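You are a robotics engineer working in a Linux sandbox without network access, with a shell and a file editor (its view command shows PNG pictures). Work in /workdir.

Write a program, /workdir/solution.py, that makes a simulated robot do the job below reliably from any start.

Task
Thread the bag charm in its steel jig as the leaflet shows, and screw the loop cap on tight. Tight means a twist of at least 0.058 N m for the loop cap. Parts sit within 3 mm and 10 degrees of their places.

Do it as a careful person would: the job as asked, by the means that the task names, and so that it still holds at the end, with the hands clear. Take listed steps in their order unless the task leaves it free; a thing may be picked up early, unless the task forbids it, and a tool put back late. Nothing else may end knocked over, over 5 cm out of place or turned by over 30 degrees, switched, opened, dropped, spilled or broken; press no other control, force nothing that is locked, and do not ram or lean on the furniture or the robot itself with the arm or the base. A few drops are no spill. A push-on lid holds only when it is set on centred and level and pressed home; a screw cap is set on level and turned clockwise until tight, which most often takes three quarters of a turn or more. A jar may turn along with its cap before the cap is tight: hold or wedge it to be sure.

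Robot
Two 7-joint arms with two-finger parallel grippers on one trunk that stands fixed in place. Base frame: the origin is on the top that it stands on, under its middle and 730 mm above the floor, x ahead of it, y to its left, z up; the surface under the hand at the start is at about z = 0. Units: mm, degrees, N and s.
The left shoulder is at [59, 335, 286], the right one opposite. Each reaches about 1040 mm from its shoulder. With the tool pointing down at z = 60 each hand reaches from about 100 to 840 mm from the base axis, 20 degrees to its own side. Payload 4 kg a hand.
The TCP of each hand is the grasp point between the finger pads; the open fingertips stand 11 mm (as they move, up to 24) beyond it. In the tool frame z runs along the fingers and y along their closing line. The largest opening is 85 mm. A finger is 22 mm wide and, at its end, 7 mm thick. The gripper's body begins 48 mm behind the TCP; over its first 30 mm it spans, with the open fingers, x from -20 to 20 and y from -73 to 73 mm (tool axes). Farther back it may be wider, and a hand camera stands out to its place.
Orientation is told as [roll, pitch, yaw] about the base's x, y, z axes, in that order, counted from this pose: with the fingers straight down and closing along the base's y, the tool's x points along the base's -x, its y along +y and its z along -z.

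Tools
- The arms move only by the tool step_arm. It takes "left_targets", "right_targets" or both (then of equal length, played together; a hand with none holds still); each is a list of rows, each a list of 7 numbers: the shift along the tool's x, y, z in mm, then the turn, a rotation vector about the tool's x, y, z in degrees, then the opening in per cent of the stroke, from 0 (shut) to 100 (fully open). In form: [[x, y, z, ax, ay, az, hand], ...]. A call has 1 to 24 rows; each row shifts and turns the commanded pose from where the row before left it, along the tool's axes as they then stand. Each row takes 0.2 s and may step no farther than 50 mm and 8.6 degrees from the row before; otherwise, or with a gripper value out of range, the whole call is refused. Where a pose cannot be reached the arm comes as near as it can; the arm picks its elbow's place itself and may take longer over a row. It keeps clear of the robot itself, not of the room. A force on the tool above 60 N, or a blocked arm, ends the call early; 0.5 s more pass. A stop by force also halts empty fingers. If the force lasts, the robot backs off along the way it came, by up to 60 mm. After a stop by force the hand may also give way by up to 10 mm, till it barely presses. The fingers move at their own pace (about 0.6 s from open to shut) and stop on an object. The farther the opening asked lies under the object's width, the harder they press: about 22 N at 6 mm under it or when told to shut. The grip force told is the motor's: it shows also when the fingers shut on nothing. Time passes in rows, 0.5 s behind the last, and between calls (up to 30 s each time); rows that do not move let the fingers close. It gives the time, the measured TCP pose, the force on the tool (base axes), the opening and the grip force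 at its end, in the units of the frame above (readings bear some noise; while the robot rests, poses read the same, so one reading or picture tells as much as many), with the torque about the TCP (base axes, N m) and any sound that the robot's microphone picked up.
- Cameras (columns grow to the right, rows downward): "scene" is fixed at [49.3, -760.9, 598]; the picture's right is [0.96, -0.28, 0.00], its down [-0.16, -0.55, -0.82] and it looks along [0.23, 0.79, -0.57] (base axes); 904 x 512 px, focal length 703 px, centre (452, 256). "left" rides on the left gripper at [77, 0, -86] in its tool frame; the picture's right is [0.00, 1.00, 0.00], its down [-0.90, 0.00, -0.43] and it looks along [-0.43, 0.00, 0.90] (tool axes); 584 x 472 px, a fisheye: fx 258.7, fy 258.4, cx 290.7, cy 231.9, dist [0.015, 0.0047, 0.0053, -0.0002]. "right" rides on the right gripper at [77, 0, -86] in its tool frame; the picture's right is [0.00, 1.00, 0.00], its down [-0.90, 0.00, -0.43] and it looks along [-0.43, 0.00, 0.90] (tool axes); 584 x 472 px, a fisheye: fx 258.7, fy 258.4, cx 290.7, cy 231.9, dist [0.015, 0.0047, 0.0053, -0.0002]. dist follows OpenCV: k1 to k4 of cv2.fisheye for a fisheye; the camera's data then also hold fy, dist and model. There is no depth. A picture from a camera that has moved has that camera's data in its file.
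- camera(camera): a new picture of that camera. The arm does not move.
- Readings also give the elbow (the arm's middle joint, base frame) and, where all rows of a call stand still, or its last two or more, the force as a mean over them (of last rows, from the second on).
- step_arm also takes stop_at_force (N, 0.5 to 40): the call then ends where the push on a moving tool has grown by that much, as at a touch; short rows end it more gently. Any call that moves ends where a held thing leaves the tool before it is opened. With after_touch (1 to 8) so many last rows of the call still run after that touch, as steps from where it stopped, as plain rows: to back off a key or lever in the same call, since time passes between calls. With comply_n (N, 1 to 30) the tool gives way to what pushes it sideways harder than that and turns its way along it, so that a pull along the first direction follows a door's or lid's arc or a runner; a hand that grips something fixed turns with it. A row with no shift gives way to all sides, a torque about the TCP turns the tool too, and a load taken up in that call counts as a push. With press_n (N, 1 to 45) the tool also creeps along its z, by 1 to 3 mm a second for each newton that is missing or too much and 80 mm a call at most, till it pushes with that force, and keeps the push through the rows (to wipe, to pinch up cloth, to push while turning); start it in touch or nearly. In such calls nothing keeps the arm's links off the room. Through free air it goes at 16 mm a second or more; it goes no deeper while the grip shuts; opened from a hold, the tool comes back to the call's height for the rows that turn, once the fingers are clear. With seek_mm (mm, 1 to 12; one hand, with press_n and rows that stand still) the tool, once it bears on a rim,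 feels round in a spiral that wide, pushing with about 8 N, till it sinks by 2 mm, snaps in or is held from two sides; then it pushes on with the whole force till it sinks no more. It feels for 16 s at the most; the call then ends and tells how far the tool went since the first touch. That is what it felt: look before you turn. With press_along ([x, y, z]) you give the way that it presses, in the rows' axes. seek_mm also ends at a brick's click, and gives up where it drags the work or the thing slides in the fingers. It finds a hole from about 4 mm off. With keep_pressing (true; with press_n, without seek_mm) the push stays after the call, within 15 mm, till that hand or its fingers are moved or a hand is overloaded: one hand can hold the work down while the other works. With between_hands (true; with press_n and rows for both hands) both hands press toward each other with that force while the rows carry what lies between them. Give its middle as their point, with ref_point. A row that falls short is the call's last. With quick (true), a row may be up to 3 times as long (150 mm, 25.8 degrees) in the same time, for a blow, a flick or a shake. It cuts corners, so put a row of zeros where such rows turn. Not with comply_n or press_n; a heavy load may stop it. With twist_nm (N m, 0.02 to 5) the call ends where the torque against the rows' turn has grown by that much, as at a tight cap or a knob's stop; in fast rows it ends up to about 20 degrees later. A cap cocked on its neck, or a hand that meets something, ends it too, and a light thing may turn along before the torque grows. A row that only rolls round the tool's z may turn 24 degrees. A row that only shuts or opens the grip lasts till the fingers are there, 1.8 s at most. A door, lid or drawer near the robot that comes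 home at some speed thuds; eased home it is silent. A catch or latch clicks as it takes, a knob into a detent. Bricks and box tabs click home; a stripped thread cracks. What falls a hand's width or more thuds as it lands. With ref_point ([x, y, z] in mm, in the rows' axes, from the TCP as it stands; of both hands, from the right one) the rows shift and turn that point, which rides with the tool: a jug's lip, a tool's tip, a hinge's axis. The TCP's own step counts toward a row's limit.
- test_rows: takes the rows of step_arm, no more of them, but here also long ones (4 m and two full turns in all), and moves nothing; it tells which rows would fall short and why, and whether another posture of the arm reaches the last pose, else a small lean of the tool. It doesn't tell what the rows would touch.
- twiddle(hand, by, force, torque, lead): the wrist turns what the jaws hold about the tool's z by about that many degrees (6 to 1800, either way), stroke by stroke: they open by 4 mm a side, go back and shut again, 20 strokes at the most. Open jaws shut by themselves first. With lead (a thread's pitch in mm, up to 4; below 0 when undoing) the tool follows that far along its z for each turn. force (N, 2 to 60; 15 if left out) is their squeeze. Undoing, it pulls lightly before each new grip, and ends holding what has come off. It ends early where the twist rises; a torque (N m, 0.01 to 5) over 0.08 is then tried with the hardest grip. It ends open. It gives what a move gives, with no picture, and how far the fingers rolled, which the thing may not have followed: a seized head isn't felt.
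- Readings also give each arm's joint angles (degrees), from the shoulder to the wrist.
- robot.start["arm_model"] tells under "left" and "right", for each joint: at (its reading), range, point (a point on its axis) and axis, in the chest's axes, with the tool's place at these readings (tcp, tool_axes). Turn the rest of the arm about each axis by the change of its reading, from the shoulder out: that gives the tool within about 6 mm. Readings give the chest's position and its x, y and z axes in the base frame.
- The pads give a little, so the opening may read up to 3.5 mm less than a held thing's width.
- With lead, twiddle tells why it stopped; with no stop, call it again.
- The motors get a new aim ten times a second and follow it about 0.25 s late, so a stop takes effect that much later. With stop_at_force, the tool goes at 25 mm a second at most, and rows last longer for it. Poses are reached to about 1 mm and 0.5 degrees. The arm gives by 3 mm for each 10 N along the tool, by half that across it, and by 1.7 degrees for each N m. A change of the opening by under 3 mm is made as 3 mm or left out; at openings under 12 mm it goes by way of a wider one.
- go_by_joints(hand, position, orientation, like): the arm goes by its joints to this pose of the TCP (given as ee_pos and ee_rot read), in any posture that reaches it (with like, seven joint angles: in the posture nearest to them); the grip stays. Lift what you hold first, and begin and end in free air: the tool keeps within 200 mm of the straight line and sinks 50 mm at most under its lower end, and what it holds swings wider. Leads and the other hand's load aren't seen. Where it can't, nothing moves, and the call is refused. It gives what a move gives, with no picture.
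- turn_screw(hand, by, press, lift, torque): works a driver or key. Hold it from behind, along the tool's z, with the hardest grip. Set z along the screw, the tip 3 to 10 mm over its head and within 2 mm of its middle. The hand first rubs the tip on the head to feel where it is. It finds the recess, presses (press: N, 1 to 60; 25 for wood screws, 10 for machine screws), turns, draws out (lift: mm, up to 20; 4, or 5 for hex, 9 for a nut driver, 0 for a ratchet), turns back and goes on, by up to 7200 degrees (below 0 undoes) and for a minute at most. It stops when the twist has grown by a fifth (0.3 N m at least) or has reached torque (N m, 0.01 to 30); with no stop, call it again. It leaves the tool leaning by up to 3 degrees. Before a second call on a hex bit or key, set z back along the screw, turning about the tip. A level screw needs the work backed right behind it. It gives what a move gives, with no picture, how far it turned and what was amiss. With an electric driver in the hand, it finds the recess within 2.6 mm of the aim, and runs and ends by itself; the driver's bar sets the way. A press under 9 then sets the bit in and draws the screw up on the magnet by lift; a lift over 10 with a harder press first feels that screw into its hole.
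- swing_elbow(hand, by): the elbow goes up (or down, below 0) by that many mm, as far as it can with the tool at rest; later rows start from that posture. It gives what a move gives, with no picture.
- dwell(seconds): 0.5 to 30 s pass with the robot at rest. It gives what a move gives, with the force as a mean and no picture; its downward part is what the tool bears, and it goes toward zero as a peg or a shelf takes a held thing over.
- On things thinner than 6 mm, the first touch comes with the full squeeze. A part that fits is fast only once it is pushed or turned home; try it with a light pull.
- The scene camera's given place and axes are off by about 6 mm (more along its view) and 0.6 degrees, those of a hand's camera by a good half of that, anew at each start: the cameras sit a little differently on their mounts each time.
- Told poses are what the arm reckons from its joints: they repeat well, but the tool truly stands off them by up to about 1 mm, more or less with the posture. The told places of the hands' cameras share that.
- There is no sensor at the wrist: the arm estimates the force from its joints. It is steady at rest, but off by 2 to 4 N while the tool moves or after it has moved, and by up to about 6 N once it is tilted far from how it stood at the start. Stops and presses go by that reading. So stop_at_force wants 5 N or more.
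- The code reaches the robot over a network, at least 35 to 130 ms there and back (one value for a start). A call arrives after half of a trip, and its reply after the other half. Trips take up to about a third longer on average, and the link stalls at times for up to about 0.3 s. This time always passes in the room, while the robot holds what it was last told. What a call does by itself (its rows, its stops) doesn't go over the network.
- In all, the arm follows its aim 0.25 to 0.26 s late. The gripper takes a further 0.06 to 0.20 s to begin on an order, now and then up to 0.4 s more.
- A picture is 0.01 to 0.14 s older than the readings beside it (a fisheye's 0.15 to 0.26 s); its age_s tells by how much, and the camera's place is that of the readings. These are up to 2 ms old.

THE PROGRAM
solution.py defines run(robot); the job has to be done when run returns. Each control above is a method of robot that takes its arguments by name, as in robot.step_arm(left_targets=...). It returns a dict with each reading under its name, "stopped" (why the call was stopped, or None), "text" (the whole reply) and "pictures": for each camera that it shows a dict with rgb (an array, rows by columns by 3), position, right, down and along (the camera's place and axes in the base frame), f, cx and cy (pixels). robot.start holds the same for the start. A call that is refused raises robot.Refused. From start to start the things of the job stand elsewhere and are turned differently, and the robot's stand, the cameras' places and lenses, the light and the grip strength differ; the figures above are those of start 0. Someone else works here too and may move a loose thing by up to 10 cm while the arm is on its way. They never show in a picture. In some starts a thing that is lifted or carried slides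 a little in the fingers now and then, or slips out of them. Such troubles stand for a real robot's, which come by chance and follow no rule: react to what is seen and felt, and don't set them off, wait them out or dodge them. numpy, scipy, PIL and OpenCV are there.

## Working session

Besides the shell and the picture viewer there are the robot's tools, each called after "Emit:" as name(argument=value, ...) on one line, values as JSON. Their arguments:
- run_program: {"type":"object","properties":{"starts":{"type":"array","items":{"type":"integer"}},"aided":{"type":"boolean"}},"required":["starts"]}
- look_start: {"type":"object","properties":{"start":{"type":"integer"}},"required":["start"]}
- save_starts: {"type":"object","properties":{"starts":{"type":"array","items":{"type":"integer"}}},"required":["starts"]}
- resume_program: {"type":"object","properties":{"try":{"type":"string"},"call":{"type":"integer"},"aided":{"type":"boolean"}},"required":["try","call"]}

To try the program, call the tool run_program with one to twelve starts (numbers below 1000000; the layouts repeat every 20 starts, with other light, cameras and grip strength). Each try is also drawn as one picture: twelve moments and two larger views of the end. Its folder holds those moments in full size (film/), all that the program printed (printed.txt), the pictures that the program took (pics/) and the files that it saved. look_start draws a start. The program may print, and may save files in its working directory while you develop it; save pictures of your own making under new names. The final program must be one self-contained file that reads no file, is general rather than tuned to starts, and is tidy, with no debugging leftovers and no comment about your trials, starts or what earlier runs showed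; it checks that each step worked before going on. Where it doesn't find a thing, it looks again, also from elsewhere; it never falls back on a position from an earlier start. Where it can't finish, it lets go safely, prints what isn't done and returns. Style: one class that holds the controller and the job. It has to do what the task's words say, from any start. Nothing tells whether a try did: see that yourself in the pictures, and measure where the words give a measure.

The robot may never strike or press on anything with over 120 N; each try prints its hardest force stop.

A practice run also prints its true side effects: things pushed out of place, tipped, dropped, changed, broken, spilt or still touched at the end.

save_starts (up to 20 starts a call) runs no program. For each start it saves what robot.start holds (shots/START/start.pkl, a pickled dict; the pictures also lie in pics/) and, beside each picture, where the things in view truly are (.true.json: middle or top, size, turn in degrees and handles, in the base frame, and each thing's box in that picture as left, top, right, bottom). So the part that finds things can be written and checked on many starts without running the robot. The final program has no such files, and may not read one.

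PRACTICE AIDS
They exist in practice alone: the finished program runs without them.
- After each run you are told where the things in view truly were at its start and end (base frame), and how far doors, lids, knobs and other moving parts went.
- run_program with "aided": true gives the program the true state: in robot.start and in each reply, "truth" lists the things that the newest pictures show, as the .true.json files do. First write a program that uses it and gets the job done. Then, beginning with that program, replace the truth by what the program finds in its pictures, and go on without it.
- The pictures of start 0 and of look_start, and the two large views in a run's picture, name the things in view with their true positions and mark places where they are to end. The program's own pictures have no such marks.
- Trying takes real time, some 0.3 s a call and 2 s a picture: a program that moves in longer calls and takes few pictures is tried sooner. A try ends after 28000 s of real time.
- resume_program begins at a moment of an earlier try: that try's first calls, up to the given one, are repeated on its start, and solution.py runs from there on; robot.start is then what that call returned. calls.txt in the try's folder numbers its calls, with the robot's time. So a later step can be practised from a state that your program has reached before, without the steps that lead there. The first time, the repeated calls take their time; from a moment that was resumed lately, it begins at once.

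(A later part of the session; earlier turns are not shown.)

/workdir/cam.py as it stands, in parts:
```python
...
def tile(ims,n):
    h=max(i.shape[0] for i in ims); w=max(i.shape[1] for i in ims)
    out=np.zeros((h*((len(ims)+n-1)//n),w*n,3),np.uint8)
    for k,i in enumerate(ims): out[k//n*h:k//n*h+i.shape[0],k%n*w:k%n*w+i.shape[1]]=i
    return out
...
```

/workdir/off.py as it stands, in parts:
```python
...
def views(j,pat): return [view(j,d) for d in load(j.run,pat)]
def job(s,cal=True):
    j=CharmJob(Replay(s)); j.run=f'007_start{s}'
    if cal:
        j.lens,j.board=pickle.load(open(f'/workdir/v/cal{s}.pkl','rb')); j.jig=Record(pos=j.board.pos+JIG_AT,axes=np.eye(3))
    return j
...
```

```bash
cd /workdir && cat src/20_sight.py src/21_fit.py
```

```text
    # ------------------------------------------------------------------ cameras

    def snap(self, hand):
        """A picture by a hand's camera at rest, as lightness and two hues, with all that places it."""
        self.state = self.robot.dwell(seconds=0.5)
        picture = self.robot.camera(camera=hand)["pictures"][hand]
        rgb = cv2.GaussianBlur(np.asarray(picture["rgb"], np.float32), (0, 0), 0.6)
        tones = np.log(rgb + 6) @ np.float32([[1 / 3, 1, 0], [1 / 3, -1, 1], [1 / 3, 0, -1]])
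        view = Record(hand=hand, tones=tones, eye=np.array(picture["position"]), tool=self.pose(hand),
                      axes=np.stack([picture[key] for key in ("right", "down", "along")], 1), gap=self.gap(hand),
                      focal=np.array([picture["f"], picture["fy"]]), bend=np.array(picture["dist"]),
                      centre=np.array([picture["cx"], picture["cy"]]))
        view.clear = self.clear_pixels(view)
        return view

    def clear_pixels(self, view):
        """One where a picture shows the room, zero on the lens's rim and on the hand's own fingers."""
        clear = np.zeros(view.tones.shape[:2], np.float32)
        cv2.circle(clear, (clear.shape[1] // 2, clear.shape[0] // 2), clear.shape[1] // 2 - 8, 1, -1)
        half, end = view.gap / 2, self.finger_end(view.gap)
        sections = [(11.5, half - 0.5, half + 8, end), (11.5, half - 0.5, half + 8, end - 10),
                    (11.5, half - 0.5, half + 20, end - 14), (14, half - 0.5, half + 36, end - 38),
                    (20, half / 2 - 2, half + 45, end - 52), (20, 0, 85, PALM - 20), (45, 0, 85, PALM - 40)]
        blocks = list(zip(sections, sections[1:])) + [((24, 0, 45, PALM + 3), sections[-1])]
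        for side in (1, -1):
            for block in blocks:
                corners = np.array([(x, side * y, z) for w, *ys, z in block for x in (w, -w) for y in ys])
                pixels = self.project(view, view.tool[0] + corners @ view.tool[1].T)
                cv2.fillConvexPoly(clear, cv2.convexHull(np.int32(pixels.round())), 0)
        return clear

    def project(self, view, points, lens=None):
        """The pixels that show points of the base frame."""
        lens = self.lens[view.hand] if lens is None else lens
        local = (points - view.eye - view.axes @ lens[:3]) @ (view.axes @ turn(lens[3:6], 1.0))
        aside = np.sqrt(local[..., 0] ** 2 + local[..., 1] ** 2) + 1e-9
        angle = np.minimum(np.arctan2(aside, local[..., 2]), 1.6)
        spread = angle * np.polyval([*view.bend[::-1], 1], angle ** 2)
        return view.centre + view.focal * local[..., :2] * (spread / aside)[..., None]

    @staticmethod
    def sample(image, pixels):
        return cv2.remap(image, np.float32(pixels), None, cv2.INTER_LINEAR)

    def known_edges(self, view, board):
        """Short pieces of the board's and the fingers' outlines, each with the dark side on its left."""
        x, y, yaw, growth = board
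        axes, lines = turn(Z, yaw), []
        corners = (BOARD + (growth, growth, 0)) * [(1, -1, 1), (1, 1, 1), (-1, 1, 1), (-1, -1, 1)]
        eye = (view.eye - self.board.pos) @ self.board.axes
        for first, last in zip(corners, np.roll(corners, -1, 0)):
            outward = unit(np.cross(last - first, Z))
            if eye @ outward < BOARD @ abs(outward) + 10:
                lines.append(np.linspace(first, last, 50)[1:-1] @ axes.T + (x, y, 0))
        half, end = view.gap / 2, self.finger_end(view.gap)
        for first, last in (((11, half + 1, end - 3.8), (11, half + 6, end - 3.8)),
                            ((-7, half + 0.1, end), (4, half + 0.1, end)),
                            ((-11, half, end - 24), (-11, half, end - 6))):
            for side in (1, -1):
                lines.append(view.tool[0] + np.linspace(first, last, 4)[::side] * (1, side, 1) @ view.tool[1].T)
        return np.concatenate([np.stack([line[:-1], line[1:]], 1) for line in lines])

    def edge_equations(self, view, values, reach):
        """What the known edges in a picture say of the lens and the board, as normal equations."""
        def drawn(values):
            return self.project(view, self.known_edges(view, values[6:]), values)

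        ends = drawn(values)
        middles, normals = ends.mean(1), unit(ends[:, 1] - ends[:, 0])[:, ::-1] * (-1, 1)
        steps = np.arange(-reach, reach, 0.1)
        across = np.exp(self.sample(view.tones, middles[:, None] + steps[:, None] * normals[:, None])[..., 0])
        rise = ndimage.gaussian_filter1d(across, 6, order=1)
        offsets = steps[rise.argmax(1)]
        good = (rise.max(1) > 0.8) & (self.sample(view.clear, [middles + (reach + 3) * normals])[0] > 0.9)
        slopes = np.transpose([((drawn(values + step).mean(1) - middles) * normals).sum(1) * 100
                               for step in np.eye(10) / 100])
        on_finger = (np.arange(len(ends)) >= len(ends) - 18)[:, None]
        pose_error = np.hstack([slopes[:, :6] * ~on_finger * (0.4, 0.4, 0.4, 0.08, 0.08, 0.08),
                                slopes[:, :3] * on_finger * 0.25])
        noise = np.where(good, 0.1 + reach / 20 + offsets ** 2, 1e9)
        weighted = np.linalg.solve(np.diag(noise) + pose_error @ pose_error.T, slopes).T
        return weighted @ np.column_stack([slopes, offsets + slopes @ values])

    def calibrate(self, hand, views):
        """Finds how a hand's camera truly sits, and where the board is, from edges of known shape."""
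        guess = np.array([0] * 6 + [*self.board.pos[:2], heading(self.board.axes[:, 0]), -0.3])
        trust = np.array([4, 4, 8, 0.3, 0.3, 0.3, 15, 15, 3, 0.2]) ** -2.0
        self.lens[hand] = guess
        for reach in (22, 22, 14, 14, 8, 8, 5, 4, 3, 3):
            self.equations[hand] = np.column_stack([np.diag(trust), trust * guess])
            self.refine_lens(hand, views, reach)

    def refine_lens(self, hand, views, reach=4):
        self.equations[hand] += sum(self.edge_equations(view, self.lens[hand], reach) for view in views)
        self.lens[hand] = np.linalg.solve(self.equations[hand][:, :-1], self.equations[hand][:, -1])

    # ------------------------------------------------------------------ outlines of things

    @staticmethod
    def strokes(points, faces=(0, 0), radius=0.0, dark=0.0, weight=1.0):
        """Rows (middle, direction, two face normals, radius, dark inside) for an edge through the points."""
        points = np.asarray(points, float)
        rows = np.zeros((len(points) - 1, 14))
        rows[:, :3], rows[:, 3:6] = (points[1:] + points[:-1]) / 2, np.diff(points, axis=0) * weight
        rows[:, 6:9], rows[:, 9:12] = faces
        rows[:, 12:] = radius, dark
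        return rows

    @staticmethod
    def circle(radius, z, count=16):
        return turn(Z, np.linspace(0, 360, count + 1)) @ (radius, 0, z)

    @staticmethod
    def turned(rows, axes):
        return np.column_stack([(rows[:, :12].reshape(-1, 4, 3) @ axes.T).reshape(-1, 12), rows[:, 12:]])

    def tube(self, points, radius, **options):
        return np.concatenate([self.strokes(points[::way], radius=radius, **options) for way in (1, -1)])

    def rim(self, radius, z, face, slope=0.0, **options):
        """A round edge between a face (None for the mantle) and a surface that leans by the slope."""
        rows = self.strokes(self.circle(radius, z, 20), **options)
        outward = unit(rows[:, :3] * (1, 1, 0))
        rows[:, 6:9], rows[:, 9:12] = outward if face is None else face, unit(outward + slope * Z)
        return rows

    def box(self, half, low, high, step, **options):
        rows = []
        corners = np.array([(1, -1, 0), (1, 1, 0), (-1, 1, 0), (-1, -1, 0)]) * (*half, 0)
        for first, last in zip(corners, np.roll(corners, -1, 0)):
            along = unit(last - first)
            edges = ((first + high * Z, last + high * Z, Z), (first + low * Z, last + low * Z, -Z),
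                     (last + low * Z, last + high * Z, along))
            for start, end, face in edges[:3 if high > low else 1]:
                points = np.linspace(start, end, int(np.linalg.norm(end - start) / step) + 2)
                rows.append(self.strokes(points, (np.cross(along, Z), face), **options))
        return np.concatenate(rows)

    def outline(self, name):
        """The edges that a thing can show, in its own frame, with z along its hole."""
        if name == "jig":
            return np.concatenate([self.box((30, 40), BOARD[2], PLATE_TOP, 12),
                                   self.box((9.5, 19.5), PLATE_TOP, JIG_TOP, 8),
                                   self.box((2.1, 11.7), JIG_TOP, JIG_TOP, 5)])
        if name == BAR:
            return np.concatenate([self.tube(np.outer(np.linspace(COLLAR_TOP, BAR_LENGTH, 20), Z), 1.5),
                                   self.rim(6, COLLAR_TOP, Z), self.rim(1.5, BAR_LENGTH, Z, weight=2)])
        part = PARTS[name]
        radius, top = part.width / 2, part.height / 2
        hole = self.strokes(self.circle(2.7, top - 0.3, 12), (Z, Z), dark=1, weight=1.5)
        rows = [self.turned(hole, DOWN)] + [hole] * (part.shape != "cap")
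        if part.shape == "ball":
            spokes = Rotation.create_group("I").apply(unit((1, 0.3, 0.1)))
            rows += [self.strokes([-spoke / 2, spoke / 2], radius=radius) for spoke in spokes]
        elif part.shape == "disc":
            rows.append(self.tube(np.outer(np.linspace(-3, 3, 3), Z), radius))
            for end in (1, -1):
                rows += [self.rim(radius, end * (top - 2), None, end), self.rim(radius - 2, end * top, end * Z, end)]
        elif part.shape == "cube":
            rows.append(self.box((radius, radius), -top, top, 4))
            for line in LETTERS[part.letter]:
                drawn = self.tube([(radius, *point) for point in line], 0.7, faces=(X, X), dark=1)
                rows += [self.turned(drawn, axes) for axes in turn(Z, np.arange(0, 360, 90.0))]
        else:
            rows += [self.tube(np.outer(np.linspace(-6, 4, 5), Z), radius), self.rim(radius - 0.3, 5, Z),
                     self.rim(radius - 0.3, -top, -Z), self.tube(self.circle(5, 0)[:, [0, 2, 1]] + 11.5 * Z, 1.2)]
        return np.concatenate(rows)

    def evidence(self, outline, view, pos, axes, reach=0.6, behind_fingers=True):
        """For many poses, how plainly a picture shows each edge of an outline, and how much each counts."""
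        sight = unit(np.einsum("hi,hij->hj", view.eye - pos - axes @ outline[:, :3].mean(0), axes))
        across = np.cross(outline[:, 3:6], sight[:, None])
        length = np.sqrt(np.einsum("hni,hni->hn", across, across)) + 1e-9
        facing = np.maximum(sight @ outline[:, 6:9].T, sight @ outline[:, 9:12].T)
        weight = length * np.clip(1.8 * facing + ~outline[:, 6:9].any(1), 0, 1)
        tones = []
        for side in (-reach, reach):
            points = outline[:, :3] + across * ((outline[:, 12] + side) / length)[..., None]
            pixels = self.project(view, pos[:, None] + points @ np.swapaxes(axes, 1, 2))
            tones.append(self.sample(view.tones, pixels))
        step = (tones[1] - tones[0]) * np.float32([1, 2, 2])
        contrast = np.where(outline[:, 13] > 0, step[..., 0], np.sqrt(np.einsum("hni,hni->hn", step, step)) - 0.04)
        if behind_fingers:
            weight = weight * self.sample(view.clear, pixels)
        return np.arcsinh(contrast / 0.1), weight

    def match(self, outline, views, pos, axes, reach=0.6, **options):
        """For many poses, how well the pictures bear out an outline."""
        total = count = 0
        for view in views:
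            shown, weight = self.evidence(outline, view, pos, axes, reach, **options)
            total, count = total + (shown * weight).sum(1), count + weight.sum(1)
        return total / (count + 10)

    def search(self, score, pos, axes, shifts, turns, rounds=10, scale=1.0):
        """The best pose near the given ones: rounds of ever smaller random shifts and turns (as rows)."""
        pos, axes = np.reshape(pos, (-1, 3)), np.reshape(axes, (-1, 3, 3))
        for index in range(rounds):
            marks = np.concatenate([score(pos[i:i + 300], axes[i:i + 300], 0.5 + 0.7 * scale)
                                    for i in range(0, len(pos), 300)])
            kept = np.argsort(-marks)[:max(40 >> index, 3)]
            if index == rounds - 1:
                return Record(pos=pos[kept[0]], axes=axes[kept[0]], mark=marks[kept[0]])
            picks = np.resize(kept, max(600 >> index, 150))
            steps = scale * self.random.normal(size=(len(picks), len(shifts) + len(turns)))
            steps *= (self.random.random(steps.shape) < 0.45) & (np.arange(len(picks)) >= len(kept))[:, None]
            pos = pos[picks] + steps[:, :len(shifts)] @ shifts
            axes = turn(steps[:, len(shifts):] @ turns, 1.0) @ axes[picks]
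            scale *= 0.75

    def fit_part(self, name, views, near):
        """The pose of a loose part that lies near a place."""
        part, outline, count = PARTS[name], self.outline(name), 3000
        lying = turn(X, 90.0)
        ways_up = {"cube": Rotation.create_group("O").as_matrix(), "disc": [np.eye(3)] * 5 + [lying],
                   "ball": [np.eye(3)], "cap": lying @ turn(Z, np.array([0, 0, 30, 60, 90, 120, 150.0]))}[part.shape]

        def score(pos, axes, reach):
            upright = abs(axes[:, 2])
            skew = {"cube": np.arccos(np.minimum(upright.max(1), 1)), "cap": upright[:, 2]}.get(
                part.shape, np.arccos(np.minimum(upright[:, 2], 1)))
            sunk = np.maximum(self.floor(pos) + part.height / 2 - 1 - pos[:, 2], 0)
            return self.match(outline, views, pos, axes, reach) - 0.5 * np.minimum(skew, 0.15) - 0.1 * sunk

        pos = near + self.random.normal(size=(count, 3)) * 2.5
        axes = turn(Z, self.random.uniform(0, 360, count)) @ self.random.choice(ways_up, count)
        leaning = np.arange(count) % 4 == 0
        pos[:, 2] = self.floor(pos) + part.height / 2 + leaning * self.random.uniform(0, 6, count)
        axes = turn(self.random.normal(size=(count, 3)) * 30 * leaning[:, None], 1.0) @ axes
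        found = self.search(score, pos, axes, np.eye(3), np.eye(3) * 8, rounds=6)
        spun = Rotation.random(1500, random_state=self.random).as_matrix()
        others = {"cube": found.axes @ ways_up, "cap": found.axes @ turn(Z, np.arange(0, 180, 10.0))}.get(part.shape, spun)
        axes = np.concatenate([[found.axes], others, [np.eye(3)]])
        return self.search(score, np.tile(found.pos, (len(axes), 1)), axes, np.eye(3), np.eye(3) * 10, scale=0.5)
```

```bash
cd /workdir && cat src/22_find.py src/30_plan.py src/dev_init.py
```

```text
    # ------------------------------------------------------------------ finding things

    def find_board(self, view):
        """The dark rectangle of the board's size in a picture, or None."""
        cell = 2.5
        grid = np.stack(np.meshgrid(np.arange(40, 700, cell), np.arange(-500, 500, cell), BOARD[2]), -1)[:, :, 0]
        pixels = self.project(view, grid)
        light, seen = self.sample(view.tones, pixels)[..., 0], self.sample(view.clear, pixels) > 0.9
        best, least = None, 45.0
        for darker in (0.3, 0.45, 0.6, 0.8):
            dark = np.uint8(seen & (light < np.percentile(light[seen], 60) - darker))
            dark = cv2.morphologyEx(dark, cv2.MORPH_OPEN, np.ones((9, 9)))
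            for outline in cv2.findContours(dark, cv2.RETR_EXTERNAL, cv2.CHAIN_APPROX_SIMPLE)[0]:
                middle, size, yaw = cv2.minAreaRect(outline)
                yaw = (yaw + 90 * (size[0] > size[1]) + 90) % 180 - 90
                misfit = abs(np.sort(size) * cell - 2 * BOARD[:2]).sum()
                if misfit < least:
                    best, least = Record(pos=np.array([*grid[0, 0, :2] + cell * np.array(middle), 0]),
                                         axes=turn(Z, yaw)), misfit
        return best

    def find_leaflet(self, views):
        """The leaning plane behind the board on which the pictures agree best."""
        sheet = np.stack(np.meshgrid(0.0, np.arange(-170, 170, 2.5), np.arange(15, 200, 2.5)), -1)[:, 0]

        def agreement(leaflet):
            prints = []
            for view in views:
                pixels = self.project(view, leaflet.pos + sheet @ leaflet.axes.T)
                detail = ndimage.gaussian_laplace(self.sample(view.tones, pixels)[..., 0], 2.5)
                prints.append(np.tanh(100 * detail) * ndimage.minimum_filter(self.sample(view.clear, pixels), 15))
            return (np.sum(prints, 0) ** 2).sum() - np.square(prints).sum()

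        self.leaflet = max((Record(pos=self.board.pos + self.board.axes[:, 0] * x,
                                   axes=self.board.axes @ turn(Z, yaw) @ turn(Y, 26.5))
                            for x in range(125, 200, 4) for yaw in np.arange(-12, 12.1, 2)), key=agreement)

    def work_area(self):
        """A grid of points on the table and the board, over all the room where parts may lie."""
        local = np.stack(np.meshgrid(np.arange(-400, 300, CELL), np.arange(-460, 460, CELL), 0.0), -1)[:, :, 0]
        grid = self.board.pos + local @ self.board.axes.T
        grid[..., 2] = self.floor(grid)
        return grid

    def likeness(self, name, view, grid):
        """How much a picture looks like a part at each point of the grid."""
        part = PARTS[name]
        pixels = self.project(view, grid + Z * (14 if name == "aluminium cube" else 9))
        tones, seen = self.sample(view.tones, pixels), ndimage.minimum_filter(self.sample(view.clear, pixels), 7)
        hues = tones[..., 1:] - self.table_hue[view.hand]
        if name == "aluminium cube":
            closed = cv2.morphologyEx(tones[..., 0], cv2.MORPH_CLOSE, np.ones((5, 5)))
            mark = cv2.GaussianBlur(np.minimum(closed - tones[..., 0], 0.4), (0, 0), 1.2) / 0.25
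            off = np.linalg.norm(cv2.blur(hues, (7, 7)) - part.hue, axis=-1)
            return mark * np.exp(-(off / 0.13) ** 4), seen
        strength = np.clip(hues @ part.hue / np.dot(part.hue, part.hue), 0.8, 1.2)
        off = np.linalg.norm(hues - strength[..., None] * part.hue, axis=-1) / (0.04 + 0.12 * np.hypot(*part.hue))
        alike = np.exp(-off ** 2)
        return 1.5 * (cv2.GaussianBlur(alike, (0, 0), 2) - cv2.GaussianBlur(alike, (0, 0), 7)), seen

    def spots(self, name, views):
        """The places where the pictures may show a part, the likeliest first."""
        grid = self.work_area()
        total = count = 0
        for view in views:
            alike, seen = self.likeness(name, view, grid)
            sight = view.eye - grid
            weight = seen * np.minimum(300 ** 2 * sight[..., 2] / np.linalg.norm(sight, axis=-1) ** 3, 1) ** 2
            total, count = total + weight * np.sqrt(np.maximum(alike, 0)), count + weight
        marks = (total / (count + 0.1)) ** 2
        peaks = (marks == ndimage.maximum_filter(marks, 11)) & (marks > 0.05)
        found = [Record(pos=pos + 8 * Z, mark=mark) for pos, mark in zip(grid[peaks], marks[peaks])]
        return sorted(found, key=lambda spot: -spot.mark)

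    def learn_table(self, hand, views):
        """Takes the table's hue in a hand's pictures as that camera's white."""
        grid = self.work_area()
        table = grid[(grid[..., 2] == 0) & (np.linalg.norm(grid - self.board.pos, axis=-1) < 260)][None, ::5]
        hues = [self.sample(view.tones, pixels)[self.sample(view.clear, pixels) > 0.9]
                for view in views for pixels in [self.project(view, table)]]
        self.table_hue[hand] = np.median(np.concatenate(hues), 0)[1:]
    # ------------------------------------------------------------------ planning grasps

    def floor(self, pos):
        """The height of what a part at this place lies on."""
        on_board = (abs((pos - self.board.pos) @ self.board.axes)[..., :2] < BOARD[:2]).all(-1)
        on_plate = (abs((pos - self.jig.pos) @ self.jig.axes)[..., :2] < (30, 40)).all(-1)
        return np.where(on_plate, PLATE_TOP, np.where(on_board, BOARD[2], 0.0))

    def grasps(self, name):
        """The ways to take a part across its hole with the fingers clear of all else."""
        part, thing = PARTS[name], self.things[name]
        axis = thing.axes[:, 2]
        if part.shape == "cube":
            lines = [sign * thing.axes[:, i] for i in (0, 1) for sign in (1, -1) if abs(thing.axes[2, i]) < 0.6]
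        elif abs(axis[2]) > 0.97:
            lines = (thing.axes @ turn(Z, np.arange(0, 360, 15.0)))[:, :, 0]
        else:
            lines = turn(axis, np.array([0, 180, 20, -20, 160, 200.0])) @ unit(np.cross(axis, Z))
        rise = min(thing.pos[2] - self.floor(thing.pos), 9.0) - 1.8
        found = []
        for line in lines:
            plumb = unit(line * line[2] - Z)
            for pitch in (0.0, 7.0, -7.0, 15.0, -15.0, 30.0, -30.0, 45.0, -45.0, 60.0, -60.0):
                axes = frame(plumb, np.cross(line, plumb)) @ turn(Y, pitch)
                sin, cos = np.sin(np.radians(abs(pitch))), np.cos(np.radians(pitch))
                inward = 6 * max(1 - abs(pitch) / 45, 0)
                for less in (0.0, 1.5, 3.0):
                    depth = (max(rise, 3.2) - less - inward * sin) / (sin + cos)
                    across = (PAD_HALF - depth - inward) * -np.sign(axes[2, 0]) if pitch else 0.0
                    seat = np.array([across, 0.0, PAD_END - depth])
                    if depth < (2.5 if part.shape == "ball" else 1.0):
                        continue
                    for spare in (16.0, 8.0):
                        cost = (pitch / 35) ** 2 + less / 1.5 + (16 - spare) / 8 + 6 * abs(line[2])
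                        found.append(Record(pos=thing.pos - axes @ seat, axes=axes, seat=seat, cost=cost,
                                            gap=part.width + spare))
        balls = {gap: np.concatenate([self.finger_balls(g) for g in (gap + 3, part.width)])
                 for gap in {grasp.gap for grasp in found}}
        swept = np.concatenate([self.carried(balls[grasp.gap], grasp.pos, grasp.axes) for grasp in found])
        room = self.clearance(HANDS[0], swept, [name])[:, :-1].min(1)
        return [grasp for grasp, free in zip(found, room) if free > 1.2]

    def upright_axes(self, name, held_axes):
        """The tool axes that hold a part as it is to sit on the bar; held_axes are the part's in the tool."""
        part = PARTS[name]
        goals = self.jig.axes @ turn(Z, np.arange(0, 360, 90.0 if part.shape == "cube" else 15.0))
        if part.shape in ("ball", "disc") or part.letter == "O":
            goals = np.concatenate([goals, goals @ DOWN])
        axes = goals @ held_axes.T
        return axes[axes[:, 2, 2] < -0.2]

    def best_delivery(self, hand, name, held_axes, seat):
        """The cost and tool axes of the best way to bring a held part down the bar."""
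        part, axes = PARTS[name], self.upright_axes(name, held_axes)
        if not len(axes):
            return np.inf, None
        tip = self.bar.pos + BAR_LENGTH * Z
        cost = (np.degrees(np.arccos(np.clip(-axes[:, 2, 2], -1, 1))) / 35) ** 2
        for centre in (tip + 35 * Z, self.seat_on_bar(name)):
            cost += self.rate_poses(hand, centre - axes @ seat, axes, part.width + 16, ["charm bar"]) / 2
        return cost.min(), axes[cost.argmin()]

    def seat_on_bar(self, name):
        """Where a part's middle belongs."""
        below = sum(PARTS[other].height for other in self.threaded if other != name)
        return self.bar.pos + Z * (COLLAR_TOP + below + PARTS[name].height / 2)

    def plan_pick(self, name, hands=HANDS):
        """Grasps with their hand, the best first, rated for both taking the part and threading it."""
        thing, plans = self.things[name], []
        grasps = self.grasps(name)
        if not grasps:
            return plans
        pos, axes = np.array([g.pos for g in grasps]), np.array([g.axes for g in grasps])
        gap = PARTS[name].width + 16
        for hand in hands:
            reach = np.max([self.rate_poses(hand, place, axes, gap, [name], fingers=False)
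                            for place in (pos, pos - 40 * axes[:, :, 2], pos + 30 * Z)], axis=0)
            deliveries = {}
            for grasp, cost in zip(grasps, reach):
                if np.isfinite(cost):
                    held_axes = grasp.axes.T @ thing.axes
                    key = tuple(np.round(held_axes[:, 2] * 12))
                    if key not in deliveries:
                        deliveries[key] = self.best_delivery(hand, name, held_axes, grasp.seat)[0]
                    plans.append(Record(**{**vars(grasp), "cost": grasp.cost + cost}, hand=hand,
                                        delivery=deliveries[key]))
        return sorted(plans, key=lambda plan: plan.cost + min(plan.delivery, 100))


    def __init__(self, robot):
        self.robot, self.state = robot, robot.start
        self.read_arms()
        self.lens = {h: np.zeros(14) for h in HANDS}; self.equations={}; self.table_hue={}
        self.board = self.jig = self.bar = self.leaflet = None
        self.things = {}
        self.threaded = []
        self.random = np.random.default_rng(0)
```

```bash
cd /workdir && cat src/aided.py src/hold.py off.py mk_exp.sh sh.py
```

```text
    def __init__(self, robot):
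        self.robot, self.state = robot, robot.start
        self.read_arms()
        self.aim = {h: self.pose(h) for h in HANDS}
        self.opening = {h: (0.0 if self.state[h+'_grasp_force']>8 else min(self.gap(h),STROKE)) for h in HANDS}
        self.load = {h: np.zeros((0, 4)) for h in HANDS}
        self.board = self.jig = self.bar = self.leaflet = None
        self.things = {}
        self.threaded = []
        self.T = {}; self.n = 0
        self.upd(self.state)

    def upd(self, r):
        for t in r.get('truth') or []: self.T[t['name']] = t

    def pic(self, hand, tag):
        import pickle
        r = self.robot.camera(camera=hand); self.upd(r)
        d = dict(r['pictures'][hand]); d['truth'] = r.get('truth'); d['cam'] = hand; d['tag']=tag
        d['last'] = {k: v for k, v in self.state.items() if k not in('pictures','truth')}
        pickle.dump(d, open(f'p{self.n:03d}_{tag}.pkl', 'wb')); self.n += 1

    def rep(self, hand, tag, name=None):
        self.upd(self.state)
        p, R = self.pose(hand); s = self.state
        ex = {k: v for k, v in s.items() if not k.startswith(('left_', 'right_', 'chest', 'stopped','left joints','right joints')) and k not in ('text', 'pictures', 'truth', 'time_s', 'stops so far')}
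        t = self.T.get(name)
        print(tag, hand[0], p, 'err', p - self.aim[hand][0], 'F', s[hand + '_ft_force'], s[hand + '_ft_torque'][2], 'g', self.gap(hand), np.round(self.joints(hand)).astype(int), (s['stopped'] or '')[:110], s['time_s'], ex or '',
              ('| %s %s %s inhand %s' % (t['centre'], t['yaw'], t['tilt'], (np.array(t['centre']) - p) @ R)) if t else '')

    def true_thing(self, name):
        t = self.T[name]; c = np.array(t['centre'])
        axes = turn(Z, t['yaw']) @ turn(X, float(t['tilt']))
        if name == 'loop cap': c = c - 6 * axes[:, 2]
        return Record(pos=c, axes=axes)

    def setup(self):
        T = self.T
        self.board = Record(pos=np.array(T['black work board']['centre']) * [1, 1, 0], axes=np.eye(3))
        self.jig = Record(pos=self.board.pos + JIG_AT, axes=np.eye(3))
        self.bar = Record(pos=self.board.pos + HOLDER_AT + 9 * Z, axes=np.eye(3))
        A = turn(Z, T['leaflet']['yaw'] + 90)
        self.leaflet = Record(pos=np.array(T['leaflet']['centre']) * [1, 1, 0] - A[:, 0] * 98, axes=A @ turn(Y, 26.0))

    def job(self, names, pictures=True):
        np.set_printoptions(precision=1, suppress=True, linewidth=250)
        for h in HANDS: self.park(h)
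        for h in HANDS: self.pic(h, 'park')
        self.pic('scene', 'scene')
        self.setup()
        for h in HANDS[::-1]:
            for k,(x, y, tw, g) in enumerate(((40, 190, (0,0.2,1), 85), (-130, 170, (0.4,-0.2,1), 60), (-110, 0, (0.3,0.3,1), 85), (20, 0, (-0.3,0.3,1), 30))):
                q = self.board.pos + (x, y * SIDE[h], 0)
                _, p, A = self.viewpoint(q, unit(np.array(tw)*(1,SIDE[h],1)), 310, [h])
                self.travel(h, p, A); self.set_grip(h,g); self.pic(h, 'survey')
            self.set_grip(h,85)
            self.park(h)
        for n in list(PARTS) + ['white bead', 'purple bead']:
            if n in self.T: self.things[n] = self.true_thing(n)
            else: print('not seen', n)
        # bar
        best = []
        top = self.bar.pos + Z * (BAR_LENGTH - 6)
        goal = self.jig.pos + Z * (SLOT_FLOOR + BAR_LENGTH - 6)
        for h in HANDS:
            for yaw in (90., -90.):
                A = turn(Z, yaw) @ DOWN
                best.append((self.rate_poses(h, [top, top + 50 * Z, goal, goal + 40 * Z], [A] * 4, 30, ['charm bar']).sum(), h, A))
        c, h, A = min(best, key=lambda b: b[0])
        self.travel(h, self.jig.pos + 85 * Z - 20*A[:,0], A); self.pic(h, 'jig')
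        self.travel(h, goal + 25 * Z, A); self.pic(h, 'jig')
        self.travel(h, top + 50 * Z, A); self.set_grip(h, 30); self.pic(h, 'bar')
        self.slide(h, top); self.pic(h, 'bar'); self.set_grip(h, 0); self.rep(h, 'grip', 'charm bar')
        self.shift(h, 50 * Z, step=6); self.rep(h, 'lift', 'charm bar')
        self.bar = None
        self.slide(h, goal + 38 * Z, step=20); self.rep(h, 'carry', 'charm bar')
        self.slide(h, goal + 22 * Z, step=6); self.pic(h, 'barheld'); self.rep(h, 'over', 'charm bar')
        o=self.other(h)
        try:
            _, p, B = self.viewpoint(self.jig.pos + 60 * Z, unit((-0.6, 0.6*SIDE[o], 0.5)), 230, [o])
            self.travel(o, p, B); self.pic(o, 'barside'); self.park(o)
        except Failed as e: print('FAILED', e)
        self.slide(h, goal - 4 * Z, step=2, stop_at_force=6); self.rep(h, 'down', 'charm bar')
        self.set_grip(h, 30); self.shift(h, 55 * Z); self.rep(h, 'off', 'charm bar')
        self.bar = Record(pos=self.jig.pos + SLOT_FLOOR * Z, axes=np.eye(3))
        self.pic(h, 'rod')
        tip = self.bar.pos + BAR_LENGTH * Z
        for name in names:
          try:
            part = PARTS[name]; key = name.split()[0]
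            self.set_grip(h,85)
            for hh in HANDS: self.park(hh)
            thing = self.things[name]
            plans = self.plan_pick(name)
            h = plans[0].hand if plans else HANDS[int(thing.pos[1]<0)]
            for tw in ((0.15, 0.6, 1), (0.15, -0.6, 1), (-0.6 if thing.pos[0]>250 else 0.7, 0, 1)):
                _, p, A = self.viewpoint(thing.pos, unit(tw), 150, [h])
                self.travel(h, p, A); self.pic(h, 'look_' + key)
            old=thing.pos
            thing = self.things[name] = self.true_thing(name)
            if np.linalg.norm(old-thing.pos)>2: print('MOVED',name,old,thing.pos)
            plans = self.plan_pick(name)
            if not plans or not np.isfinite(plans[0].delivery): print('NO PLAN', name, len(plans), len(self.grasps(name)),thing.pos-self.board.pos,thing.axes[:,2]); continue
            g = plans[0]
            if g.hand != h: self.park(h)
            h = g.hand
            print('==', name, h, 'cost %.1f %.1f' % (g.cost, g.delivery), 'seat', g.seat, 'z', g.axes[:, 2], 'x', g.axes[:, 0], self.T[name]['tilt'])
            self.set_grip(h, g.gap)
            self.travel(h, g.pos - 30 * g.axes[:, 2], g.axes); self.pic(h, 'hover_' + key); self.rep(h, 'hover', name)
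            d=self.true_thing(name).pos-thing.pos
            if np.linalg.norm(d)>2: print('MOVED late',name,d); continue
            if self.T[name]['tilt'] and name!='loop cap' : continue
            self.slide(h, g.pos, step=5, stop_at_force=8); self.rep(h, 'at', name)
            self.set_grip(h, 0); self.rep(h, 'grip', name); self.pic(h, 'grip_' + key)
            del self.things[name]
            self.shift(h, 30 * Z); self.rep(h, 'lift', name)
            held = g.axes.T @ thing.axes
            c, A = self.best_delivery(h, name, held, g.seat)
            self.load[h] = np.array([[*g.seat, 12]])
            over = tip + (part.height / 2 + 14) * Z - A @ g.seat
            self.travel(h, over + 12 * Z, A); self.rep(h, 'carry', name); self.pic(h, 'high_' + key)
            self.slide(h, over, step=4); self.pic(h, 'over_' + key); self.rep(h, 'over', name)
            o=self.other(h)
            try:
                _, p, B = self.viewpoint(tip + 10 * Z, unit((-0.3, 0.9*SIDE[o], 0.3)), 230, [o])
                self.travel(o, p, B); self.pic(o, 'side_'+key); self.park(o)
            except Failed as e: print('FAILED', e)
            self.load[h] = np.zeros((0, 4))
            if name == 'loop cap':
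                self.shift(h, -30 * Z, step=2, stop_at_force=6); self.rep(h, 'on', name); self.pic(h,'on_'+key)
                self.set_grip(h, 30); self.rep(h, 'open', name)
                self.shift(h, -50 * A[:, 2]); self.rep(h, 'off', name); self.pic(h, 'done_' + key)
                self.threaded.append(name)
                continue
            ok = self.shift(h, -(14 + part.height + 6) * Z, step=2, stop_at_force=6); self.rep(h, 'on', name); self.pic(h,'on_'+key)
            if ok:
                low = max(self.seat_on_bar(name)[2] + 1, tip[2] - (g.seat[2] - PALM - 3))
                self.slide(h, np.array([*tip[:2], low]) - A @ g.seat, step=4, stop_at_force=8); self.rep(h, 'low', name)
            self.set_grip(h, part.width + 14); self.rep(h, 'open', name)
            self.slide(h, over + 12 * Z); self.pic(h, 'done_' + key); self.rep(h, 'off', name); self.threaded.append(name)
          except Failed as e:
            print('FAILED', name, e); self.rep(h,'fail',name); self.load[h] = np.zeros((0, 4))


def run(robot):
    import contextlib
    with open('log.txt','w',buffering=1) as f, contextlib.redirect_stdout(f):
        CharmJob(robot).job(list(PARTS))
def hold(j,robot,o):
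    j.pic('scene','s'); j.setup(); j.bar=Record(pos=j.jig.pos+SLOT_FLOOR*Z,axes=np.eye(3)); j.threaded=list(PARTS)
    best=[]
    spot=j.jig.pos+(12,30*SIDE[o],PLATE_TOP)
    for az in range(40,120,10):
        for tilt in (40,50,60):
            for roll in (90,270):
                A=turn(Z,az*SIDE[o])@turn(Y,float(tilt))@turn(Z,float(roll))@DOWN
                p=spot+10*Z-24*A[:,2]
                best.append((j.rate_poses(o,[p+10*Z],[A],0,fingers=False)[0],az,tilt,roll,p,A))
    c,az,tilt,roll,p,A=min(best,key=lambda b:b[0]); print('hold',c,az,tilt,roll)
    j.set_grip(o,3); j.travel(o,p+10*Z,A)
    j.shift(o,-20*Z,step=2,stop_at_force=8); j.rep(o,'touch')
    j.play(o,[np.zeros(6)]*5,press_n=15,press_along=(-Z@A).tolist(),keep_pressing=True); j.rep(o,'press')
def show(j,h):
    j.upd(j.state); T=j.T; j.rep(h,'tw'); print('    cap',T['loop cap']['yaw'],T['loop cap']['foot_top_z'],'bar',T['charm bar']['yaw'],'jig',T['beading jig']['yaw'],'cube',T['brass cube']['yaw'],j.state[h+'_grasp_force']); print('   ',[l for l in j.state['text'].splitlines() if not l.startswith(('left','right','chest','time'))])
import os,glob,pickle,numpy as np,cv2,types,sys
np.set_printoptions(precision=2,suppress=True,linewidth=220)
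src=''.join(open(f).read() for f in sorted(glob.glob('/workdir/src/[0-3]*.py')))+open('/workdir/src/dev_init.py').read()
open('/workdir/_off.py','w').write(src)
from _off import *
from cam import load,tile
class Replay:
    def __init__(s,i): s.start=pickle.load(open(f'/workdir/shots/{i%20}/start.pkl','rb'))
    def dwell(s,seconds): return s.d['last']
    def camera(s,camera): return {'pictures':{camera:s.d}}
def view(j,d):
    j.robot.d=d; v=j.snap(d['cam']); v.tag=d['tag']; v.rgb=np.asarray(d['rgb'])[...,::-1].copy(); v.T={t['name']:t for t in d['truth'] or []}; return v
STARTS=(1,2,3,4,6,9,10,13,15,16)
def views(j,pat): return [view(j,d) for d in load(j.run,pat)]
def job(s,cal=True):
    j=CharmJob(Replay(s)); j.run=f'007_start{s}'
    if cal:
        j.lens,j.board=pickle.load(open(f'/workdir/v/cal{s}.pkl','rb')); j.jig=Record(pos=j.board.pos+JIG_AT,axes=np.eye(3))
    return j
from tr import truth
cat src/00_head.py src/10_motion.py src/30_plan.py src/aided.py src/am.py > solution.py
cat >> solution.py <<'F'
def run(robot):
    import contextlib
    np.set_printoptions(precision=1, suppress=True, linewidth=250)
    with open('log.txt','w',buffering=1) as f, contextlib.redirect_stdout(f):
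        robot.start=dict(robot.dwell(seconds=0.5)); robot.start['arm_model']=AM
        exp(CharmJob(robot),robot)
F
cat >> solution.py
import sys,re
for l in sys.stdin:
    l=re.sub(r'\[ +','[',l); l=re.sub(' +',' ',l); l=re.sub(r'\[(-?\d+ ){6}-?\d+\] ','',l); l=l.replace('stopped in ','').replace("the force on the tool changed by as much as was asked; the commanded pose now","FORCE"); l=re.sub(r'F \[.*?\] \S+ ','',l)
    print(l.rstrip()[:200])
```

```bash
cd /workdir && cat t_seq.py t_fit.py t_spot.py cam.py tr.py; ls runs; ls runs/007_start1 | head -100
```

```text
from t_fit import *
E={}
for s in STARTS:
    j=job(s,False); P=views(j,'*_park'); V=views(j,'*_survey'); j.board=j.find_board(P[0])
    for h in HANDS: j.calibrate(h,[v for v in P+V if v.hand==h])
    r=np.mean([j.lens[h][6:9] for h in HANDS],0); j.board=Record(pos=np.array([*r[:2],0]),axes=turn(Z,r[2])); j.jig=Record(pos=j.board.pos+JIG_AT,axes=np.eye(3))
    first={h:j.lens[h].copy() for h in HANDS}
    for v in views(j,'*_jig')+views(j,'*_bar'): j.refine_lens(v.hand,[v])
    for name in PARTS:
        V=views(j,'*_look_'+name.split()[0]); t=V[-1].T.get(name) if V else None
        for v in V: j.refine_lens(v.hand,[v])
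        if not t: continue
        c=true(t,name); f=j.fit_part(name,V,c); sh=PARTS[name].shape
        yaw=heading(f.axes[:,2])+90 if t['tilt']>20 else heading(f.axes[:,0]); m=90 if sh=='cube' else 360
        E.setdefault(name,[]).append([*(f.pos-c),((yaw-t['yaw']+m/2)%m-m/2)*(sh in('cube','cap')),f.mark])
    for h in HANDS: print(s,h,j.lens[h][:10],(first[h]-j.lens[h])[:3])
    pickle.dump((j.lens,j.board),open(f'v/cal{s}.pkl','wb'))
for n,e in E.items(): print(n,np.mean(e,0),np.std(e,0))
from off import *
import time
def true(t,name):
    c=np.array(t['centre']); y=np.radians(t['yaw'])
    return c-6*np.array([np.sin(y),-np.cos(y),0]) if name==CAP else c
def draw(j,name,v,f,size=54,k=3,outline=None,at=None):
    o=j.outline(name) if outline is None else outline
    m=j.project(v,f.pos if at is None else at); u,w=int(m[0])-size//2,int(m[1])-size//2
    im=cv2.getRectSubPix(v.rgb,(size,size),(u+size/2-.5,w+size/2-.5)); im=cv2.resize((255*(im/255)**.75).astype(np.uint8),None,fx=k,fy=k,interpolation=cv2.INTER_CUBIC)
    s=unit((v.eye-f.pos-f.axes@o[:,:3].mean(0))@f.axes); e,wt=j.evidence(o,v,f.pos[None],f.axes[None],behind_fingers=False)
    P=f.pos+(o[:,:3]+unit(np.cross(o[:,3:6],s))*o[:,12:13])@f.axes.T
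    for q,a in zip((j.project(v,P)-[u,w]+.5)*k-.5,wt[0]):
        if a>0.3 and 0<=q.min() and q.max()<size*k-1: im[int(round(q[1])),int(round(q[0]))]=(0,255,0)
    return im
if __name__=='__main__':
  ims=[]; E={}
  for s in STARTS:
    j=job(s)
    for name in PARTS:
        if sys.argv[1:] and not any(a in name for a in sys.argv[1:]): continue
        V=views(j,'*_look_'+name.split()[0]); t=V[-1].T.get(name) if V else None
        if not t: continue
        c=true(t,name); t0=time.time()
        f=j.fit_part(name,V,c+j.random.normal(size=3)*1.5)
        tilt=np.degrees(np.arccos(f.axes[2,2])); sh=PARTS[name].shape
        if sh in('ball','disc') or name=='copper cube': tilt=min(tilt,180-tilt)
        yaw=heading(f.axes[:,2])+90 if t['tilt']>20 else heading(f.axes[:,0]); m=90 if sh=='cube' else 360
        E.setdefault(name,[]).append([*(f.pos-c),((yaw-t['yaw']+m/2)%m-m/2)*(sh in('cube','cap')),f.mark])
        if abs(f.pos-c).max()>1.2 or abs(tilt-t['tilt'])>4 or abs(E[name][-1][3])>3: print(s,name[:6],f.pos-c,'tilt %d/%d'%(tilt,t['tilt']),'dyaw %d'%((yaw-t['yaw']+m/2)%m-m/2) if sh in('cube','cap') else '','%.2f'%f.mark,'%.1fs'%(time.time()-t0))
        ims+=[draw(j,name,v,f) for v in V]
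  for k in range(0,len(ims),81): cv2.imwrite(f'v/fit{k//81}.png',tile(ims[k:k+81],9))
  for n,e in E.items(): print(n,np.mean(e,0),np.std(e,0))
from t_fit import *
ims=[]
for s in STARTS:
    j=job(s); P=views(j,'*_park'); V=views(j,'*_survey'); T={}
    for v in P+V: T.update(v.T)
    t0=time.time(); j.find_leaflet(P); A=turn(Z, T['leaflet']['yaw'] + 90); print(s,'leaflet',(j.leaflet.pos-T['leaflet']['centre'])@A[:,0],heading(j.leaflet.axes[:,0]),T['leaflet']['yaw']+90,time.time()-t0)
    for h in HANDS: j.learn_table(h,[v for v in V if v.hand==h])
    for name in PARTS:
        t0=time.time(); S=j.spots(name,P+V); c=true(T[name],name); d=[np.linalg.norm((q.pos-c)[:2]) for q in S]; k=int(np.argmin(d))
        print('  ',name[:6],'rank',k,'d %.1f m %.2f'%(d[k],S[k].mark),'|',[('%.2f'%q.mark,*np.round(q.pos-j.board.pos)[:2].astype(int).tolist()) for q in S if q is not S[k]][:4])
import numpy as np, cv2, pickle, glob
def axes(d): return np.array([d['right'],d['down'],d['along']])
def project(d,P):
    P=np.asarray(P,float); Q=(P-np.array(d['position']))@axes(d).T
    if d.get('model')=='fisheye':
        r=np.hypot(Q[...,0],Q[...,1])+1e-12; th=np.arctan2(r,Q[...,2]); k=d['dist']
        td=th*(1+k[0]*th**2+k[1]*th**4+k[2]*th**6+k[3]*th**8)
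        return np.stack([d['cx']+d['f']*td*Q[...,0]/r,d['cy']+d['fy']*td*Q[...,1]/r],-1)
    return np.stack([d['cx']+d['f']*Q[...,0]/Q[...,2],d['cy']+d['f']*Q[...,1]/Q[...,2]],-1)
def warp(d,P):
    uv=project(d,P).astype(np.float32)
    return cv2.remap(np.asarray(d['rgb'])[...,::-1].copy(),uv[...,0],uv[...,1],cv2.INTER_CUBIC)
def load(run,pat='*'):
    return [pickle.load(open(f,'rb')) for f in sorted(glob.glob(f'/workdir/runs/{run}/p{pat}.pkl'))]
def tile(ims,n):
    h=max(i.shape[0] for i in ims); w=max(i.shape[1] for i in ims)
    out=np.zeros((h*((len(ims)+n-1)//n),w*n,3),np.uint8)
    for k,i in enumerate(ims): out[k//n*h:k//n*h+i.shape[0],k%n*w:k%n*w+i.shape[1]]=i
    return out
def zoom(d,q,half=20,n=400,up=(0,0,1),grid=True):
    q=np.array(q,float); v=q-np.array(d['position']); v/=np.linalg.norm(v)
    up=np.array(up,float)
    if abs(v@up)>0.97: up=np.array([1.,0,0])
    r=np.cross(v,up); r/=np.linalg.norm(r); dn=np.cross(v,r)
    a,b=np.meshgrid(np.linspace(-half,half,n),np.linspace(-half,half,n))
    im=warp(d,q+a[...,None]*r+b[...,None]*dn)
    if grid:
        for k in range(-int(half),int(half)+1):
            x=int(round((k+half)/(2*half)*(n-1))); L=10 if k%5==0 else 4
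            im[:L,x]=(0,255,0); im[x,:L]=(0,255,0)
    return im
def ray(d,uv):
    x,y=(uv[0]-d['cx'])/d['f'],(uv[1]-d['cy'])/d.get('fy',d['f'])
    if d.get('model')=='fisheye':
        td=np.hypot(x,y)+1e-12; th=td; k=d['dist']
        for _ in range(8): th=td/(1+k[0]*th**2+k[1]*th**4+k[2]*th**6+k[3]*th**8)
        v=np.array([x/td*np.sin(th),y/td*np.sin(th),np.cos(th)])
    else: v=np.array([x,y,1])
    v=v@axes(d); return np.array(d['position']),v/np.linalg.norm(v)
def onz(d,uv,z):
    o,v=ray(d,uv); return o+v*(z-o[2])/v[2]
def tri(L):
    A=0;b=0
    for d,uv in L:
        o,v=ray(d,uv); M=np.eye(3)-np.outer(v,v); A=A+M; b=b+M@o
    return np.linalg.solve(A,b)
def start(i): return pickle.load(open(f'/workdir/shots/{i}/start.pkl','rb'))
def plane(d,o,u,v,ur,vr,k=2,step=20):
    a,b=np.meshgrid(np.arange(ur[0],ur[1],1/k),np.arange(vr[0],vr[1],1/k))
    im=warp(d,np.array(o)+a[...,None]*np.array(u)+b[...,None]*np.array(v))
    im=(255*(im/255)**0.7).astype(np.uint8); ov=im.copy()
    for x in range(ur[0],ur[1],step):
        cv2.line(ov,(int((x-ur[0])*k),0),(int((x-ur[0])*k),9999),(0,255,0)); cv2.putText(im,str(x),(int((x-ur[0])*k),10),0,0.35,(0,0,255))
    for x in range(vr[0],vr[1],step):
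        cv2.line(ov,(0,int((x-vr[0])*k)),(9999,int((x-vr[0])*k)),(0,255,0)); cv2.putText(im,str(x),(0,int((x-vr[0])*k)),0,0.35,(0,0,255))
    return cv2.addWeighted(im,0.8,ov,0.2,0)
import json,glob,pickle
def truth(s):
    T={}
    for f in glob.glob(f'/workdir/shots/{s}/pics/*.true.json'):
        for t in json.load(open(f))['things']:
            T[t['name']]=t
    return T
if __name__=='__main__':
    names=set()
    for s in range(20): names|=set(truth(s))
    for n in sorted(names):
        print(n)
        out=[]
        for s in range(20):
            t=truth(s).get(n)
            out.append(f"{s}:"+(','.join(str(int(x)) for x in t['centre'])+f"/{int(t.get('yaw',0))}"+(f"/t{t['tilt']}" if t.get('tilt') else '') if t else '-'))
        print('  ',' '.join(out))
002_start1
003_start0
004_start0
005_start0
006_start0
007_start1
007_start10
007_start13
007_start15
007_start16
007_start2
007_start3
007_start4
007_start6
007_start9
008_start1
009_start1
010_start1
011_start1
012_start1
013_start6
calls.txt
film
film.png
log.txt
p000_park.pkl
p001_park.pkl
p002_scene.pkl
p003_survey.pkl
p004_survey.pkl
p005_survey.pkl
p006_survey.pkl
p007_survey.pkl
p008_survey.pkl
p009_survey.pkl
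p010_survey.pkl
p011_jig.pkl
p012_jig.pkl
p013_bar.pkl
p014_bar.pkl
p015_barheld.pkl
p016_rod.pkl
p017_look_wooden.pkl
p018_look_wooden.pkl
p019_look_wooden.pkl
p020_hover_wooden.pkl
p021_grip_wooden.pkl
p022_high_wooden.pkl
p023_over_wooden.pkl
p024_side_wooden.pkl
p025_on_wooden.pkl
p026_done_wooden.pkl
p027_look_aluminium.pkl
p028_look_aluminium.pkl
p029_look_aluminium.pkl
p030_hover_aluminium.pkl
p031_grip_aluminium.pkl
p032_high_aluminium.pkl
p033_over_aluminium.pkl
p034_side_aluminium.pkl
p035_on_aluminium.pkl
p036_done_aluminium.pkl
p037_look_copper.pkl
p038_look_copper.pkl
p039_look_copper.pkl
p040_hover_copper.pkl
p041_grip_copper.pkl
p042_high_copper.pkl
p043_over_copper.pkl
p044_side_copper.pkl
p045_on_copper.pkl
p046_done_copper.pkl
p047_look_brass.pkl
p048_look_brass.pkl
p049_look_brass.pkl
p050_hover_brass.pkl
p051_grip_brass.pkl
p052_high_brass.pkl
p053_over_brass.pkl
p054_side_brass.pkl
p055_on_brass.pkl
p056_done_brass.pkl
p057_look_pink.pkl
p058_look_pink.pkl
p059_look_pink.pkl
p060_hover_pink.pkl
p061_grip_pink.pkl
p062_high_pink.pkl
p063_over_pink.pkl
p064_side_pink.pkl
p065_on_pink.pkl
p066_done_pink.pkl
p067_look_teal.pkl
p068_look_teal.pkl
p069_look_teal.pkl
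p070_hover_teal.pkl
p071_grip_teal.pkl
p072_high_teal.pkl
p073_over_teal.pkl
p074_side_teal.pkl
p075_on_teal.pkl
p076_done_teal.pkl
p077_look_loop.pkl
p078_look_loop.pkl
p079_look_loop.pkl
p080_hover_loop.pkl
p081_grip_loop.pkl
p082_high_loop.pkl
p083_over_loop.pkl
p084_side_loop.pkl
p085_on_loop.pkl
p086_done_loop.pkl
pics
printed.txt
solution.py
```

View /workdir/start0/pics/000_scene.png

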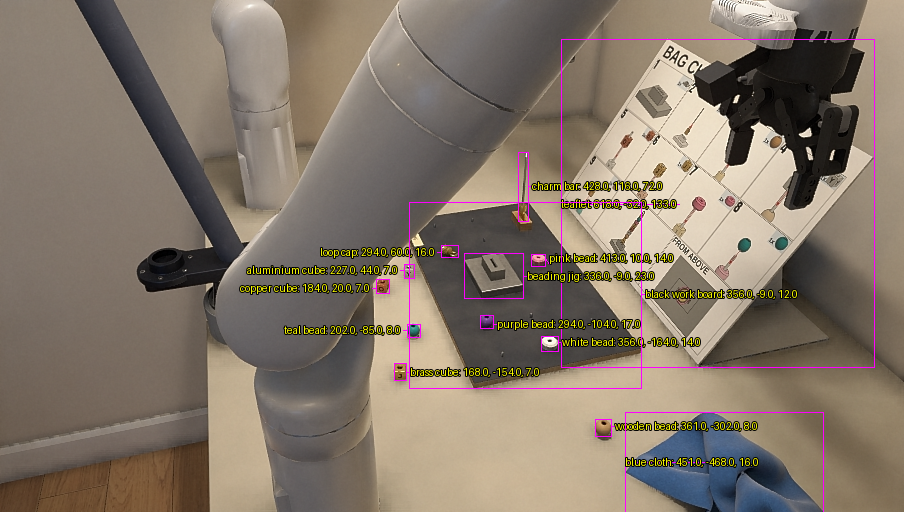

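```bash
cd /workdir && cat > t_tmp.py <<'E'
from t_fit import *
j=job(1)
ims=[]
for pat in ('*_barheld','*_rod','*_hover_alu*','*_high_alu*','*_done_alu*','*_high_loop'):
    v=views(j,pat)[0]
    im=v.rgb.copy()
    cs=cv2.findContours(np.uint8(v.clear>0.5),cv2.RETR_LIST,cv2.CHAIN_APPROX_NONE)[0]
    cv2.drawContours(im,cs,-1,(0,255,0),1)
    ims.append(im)
cv2.imwrite('v/a.png',tile(ims,3))
E
python3 t_tmp.py
```

```text
(no output)
```

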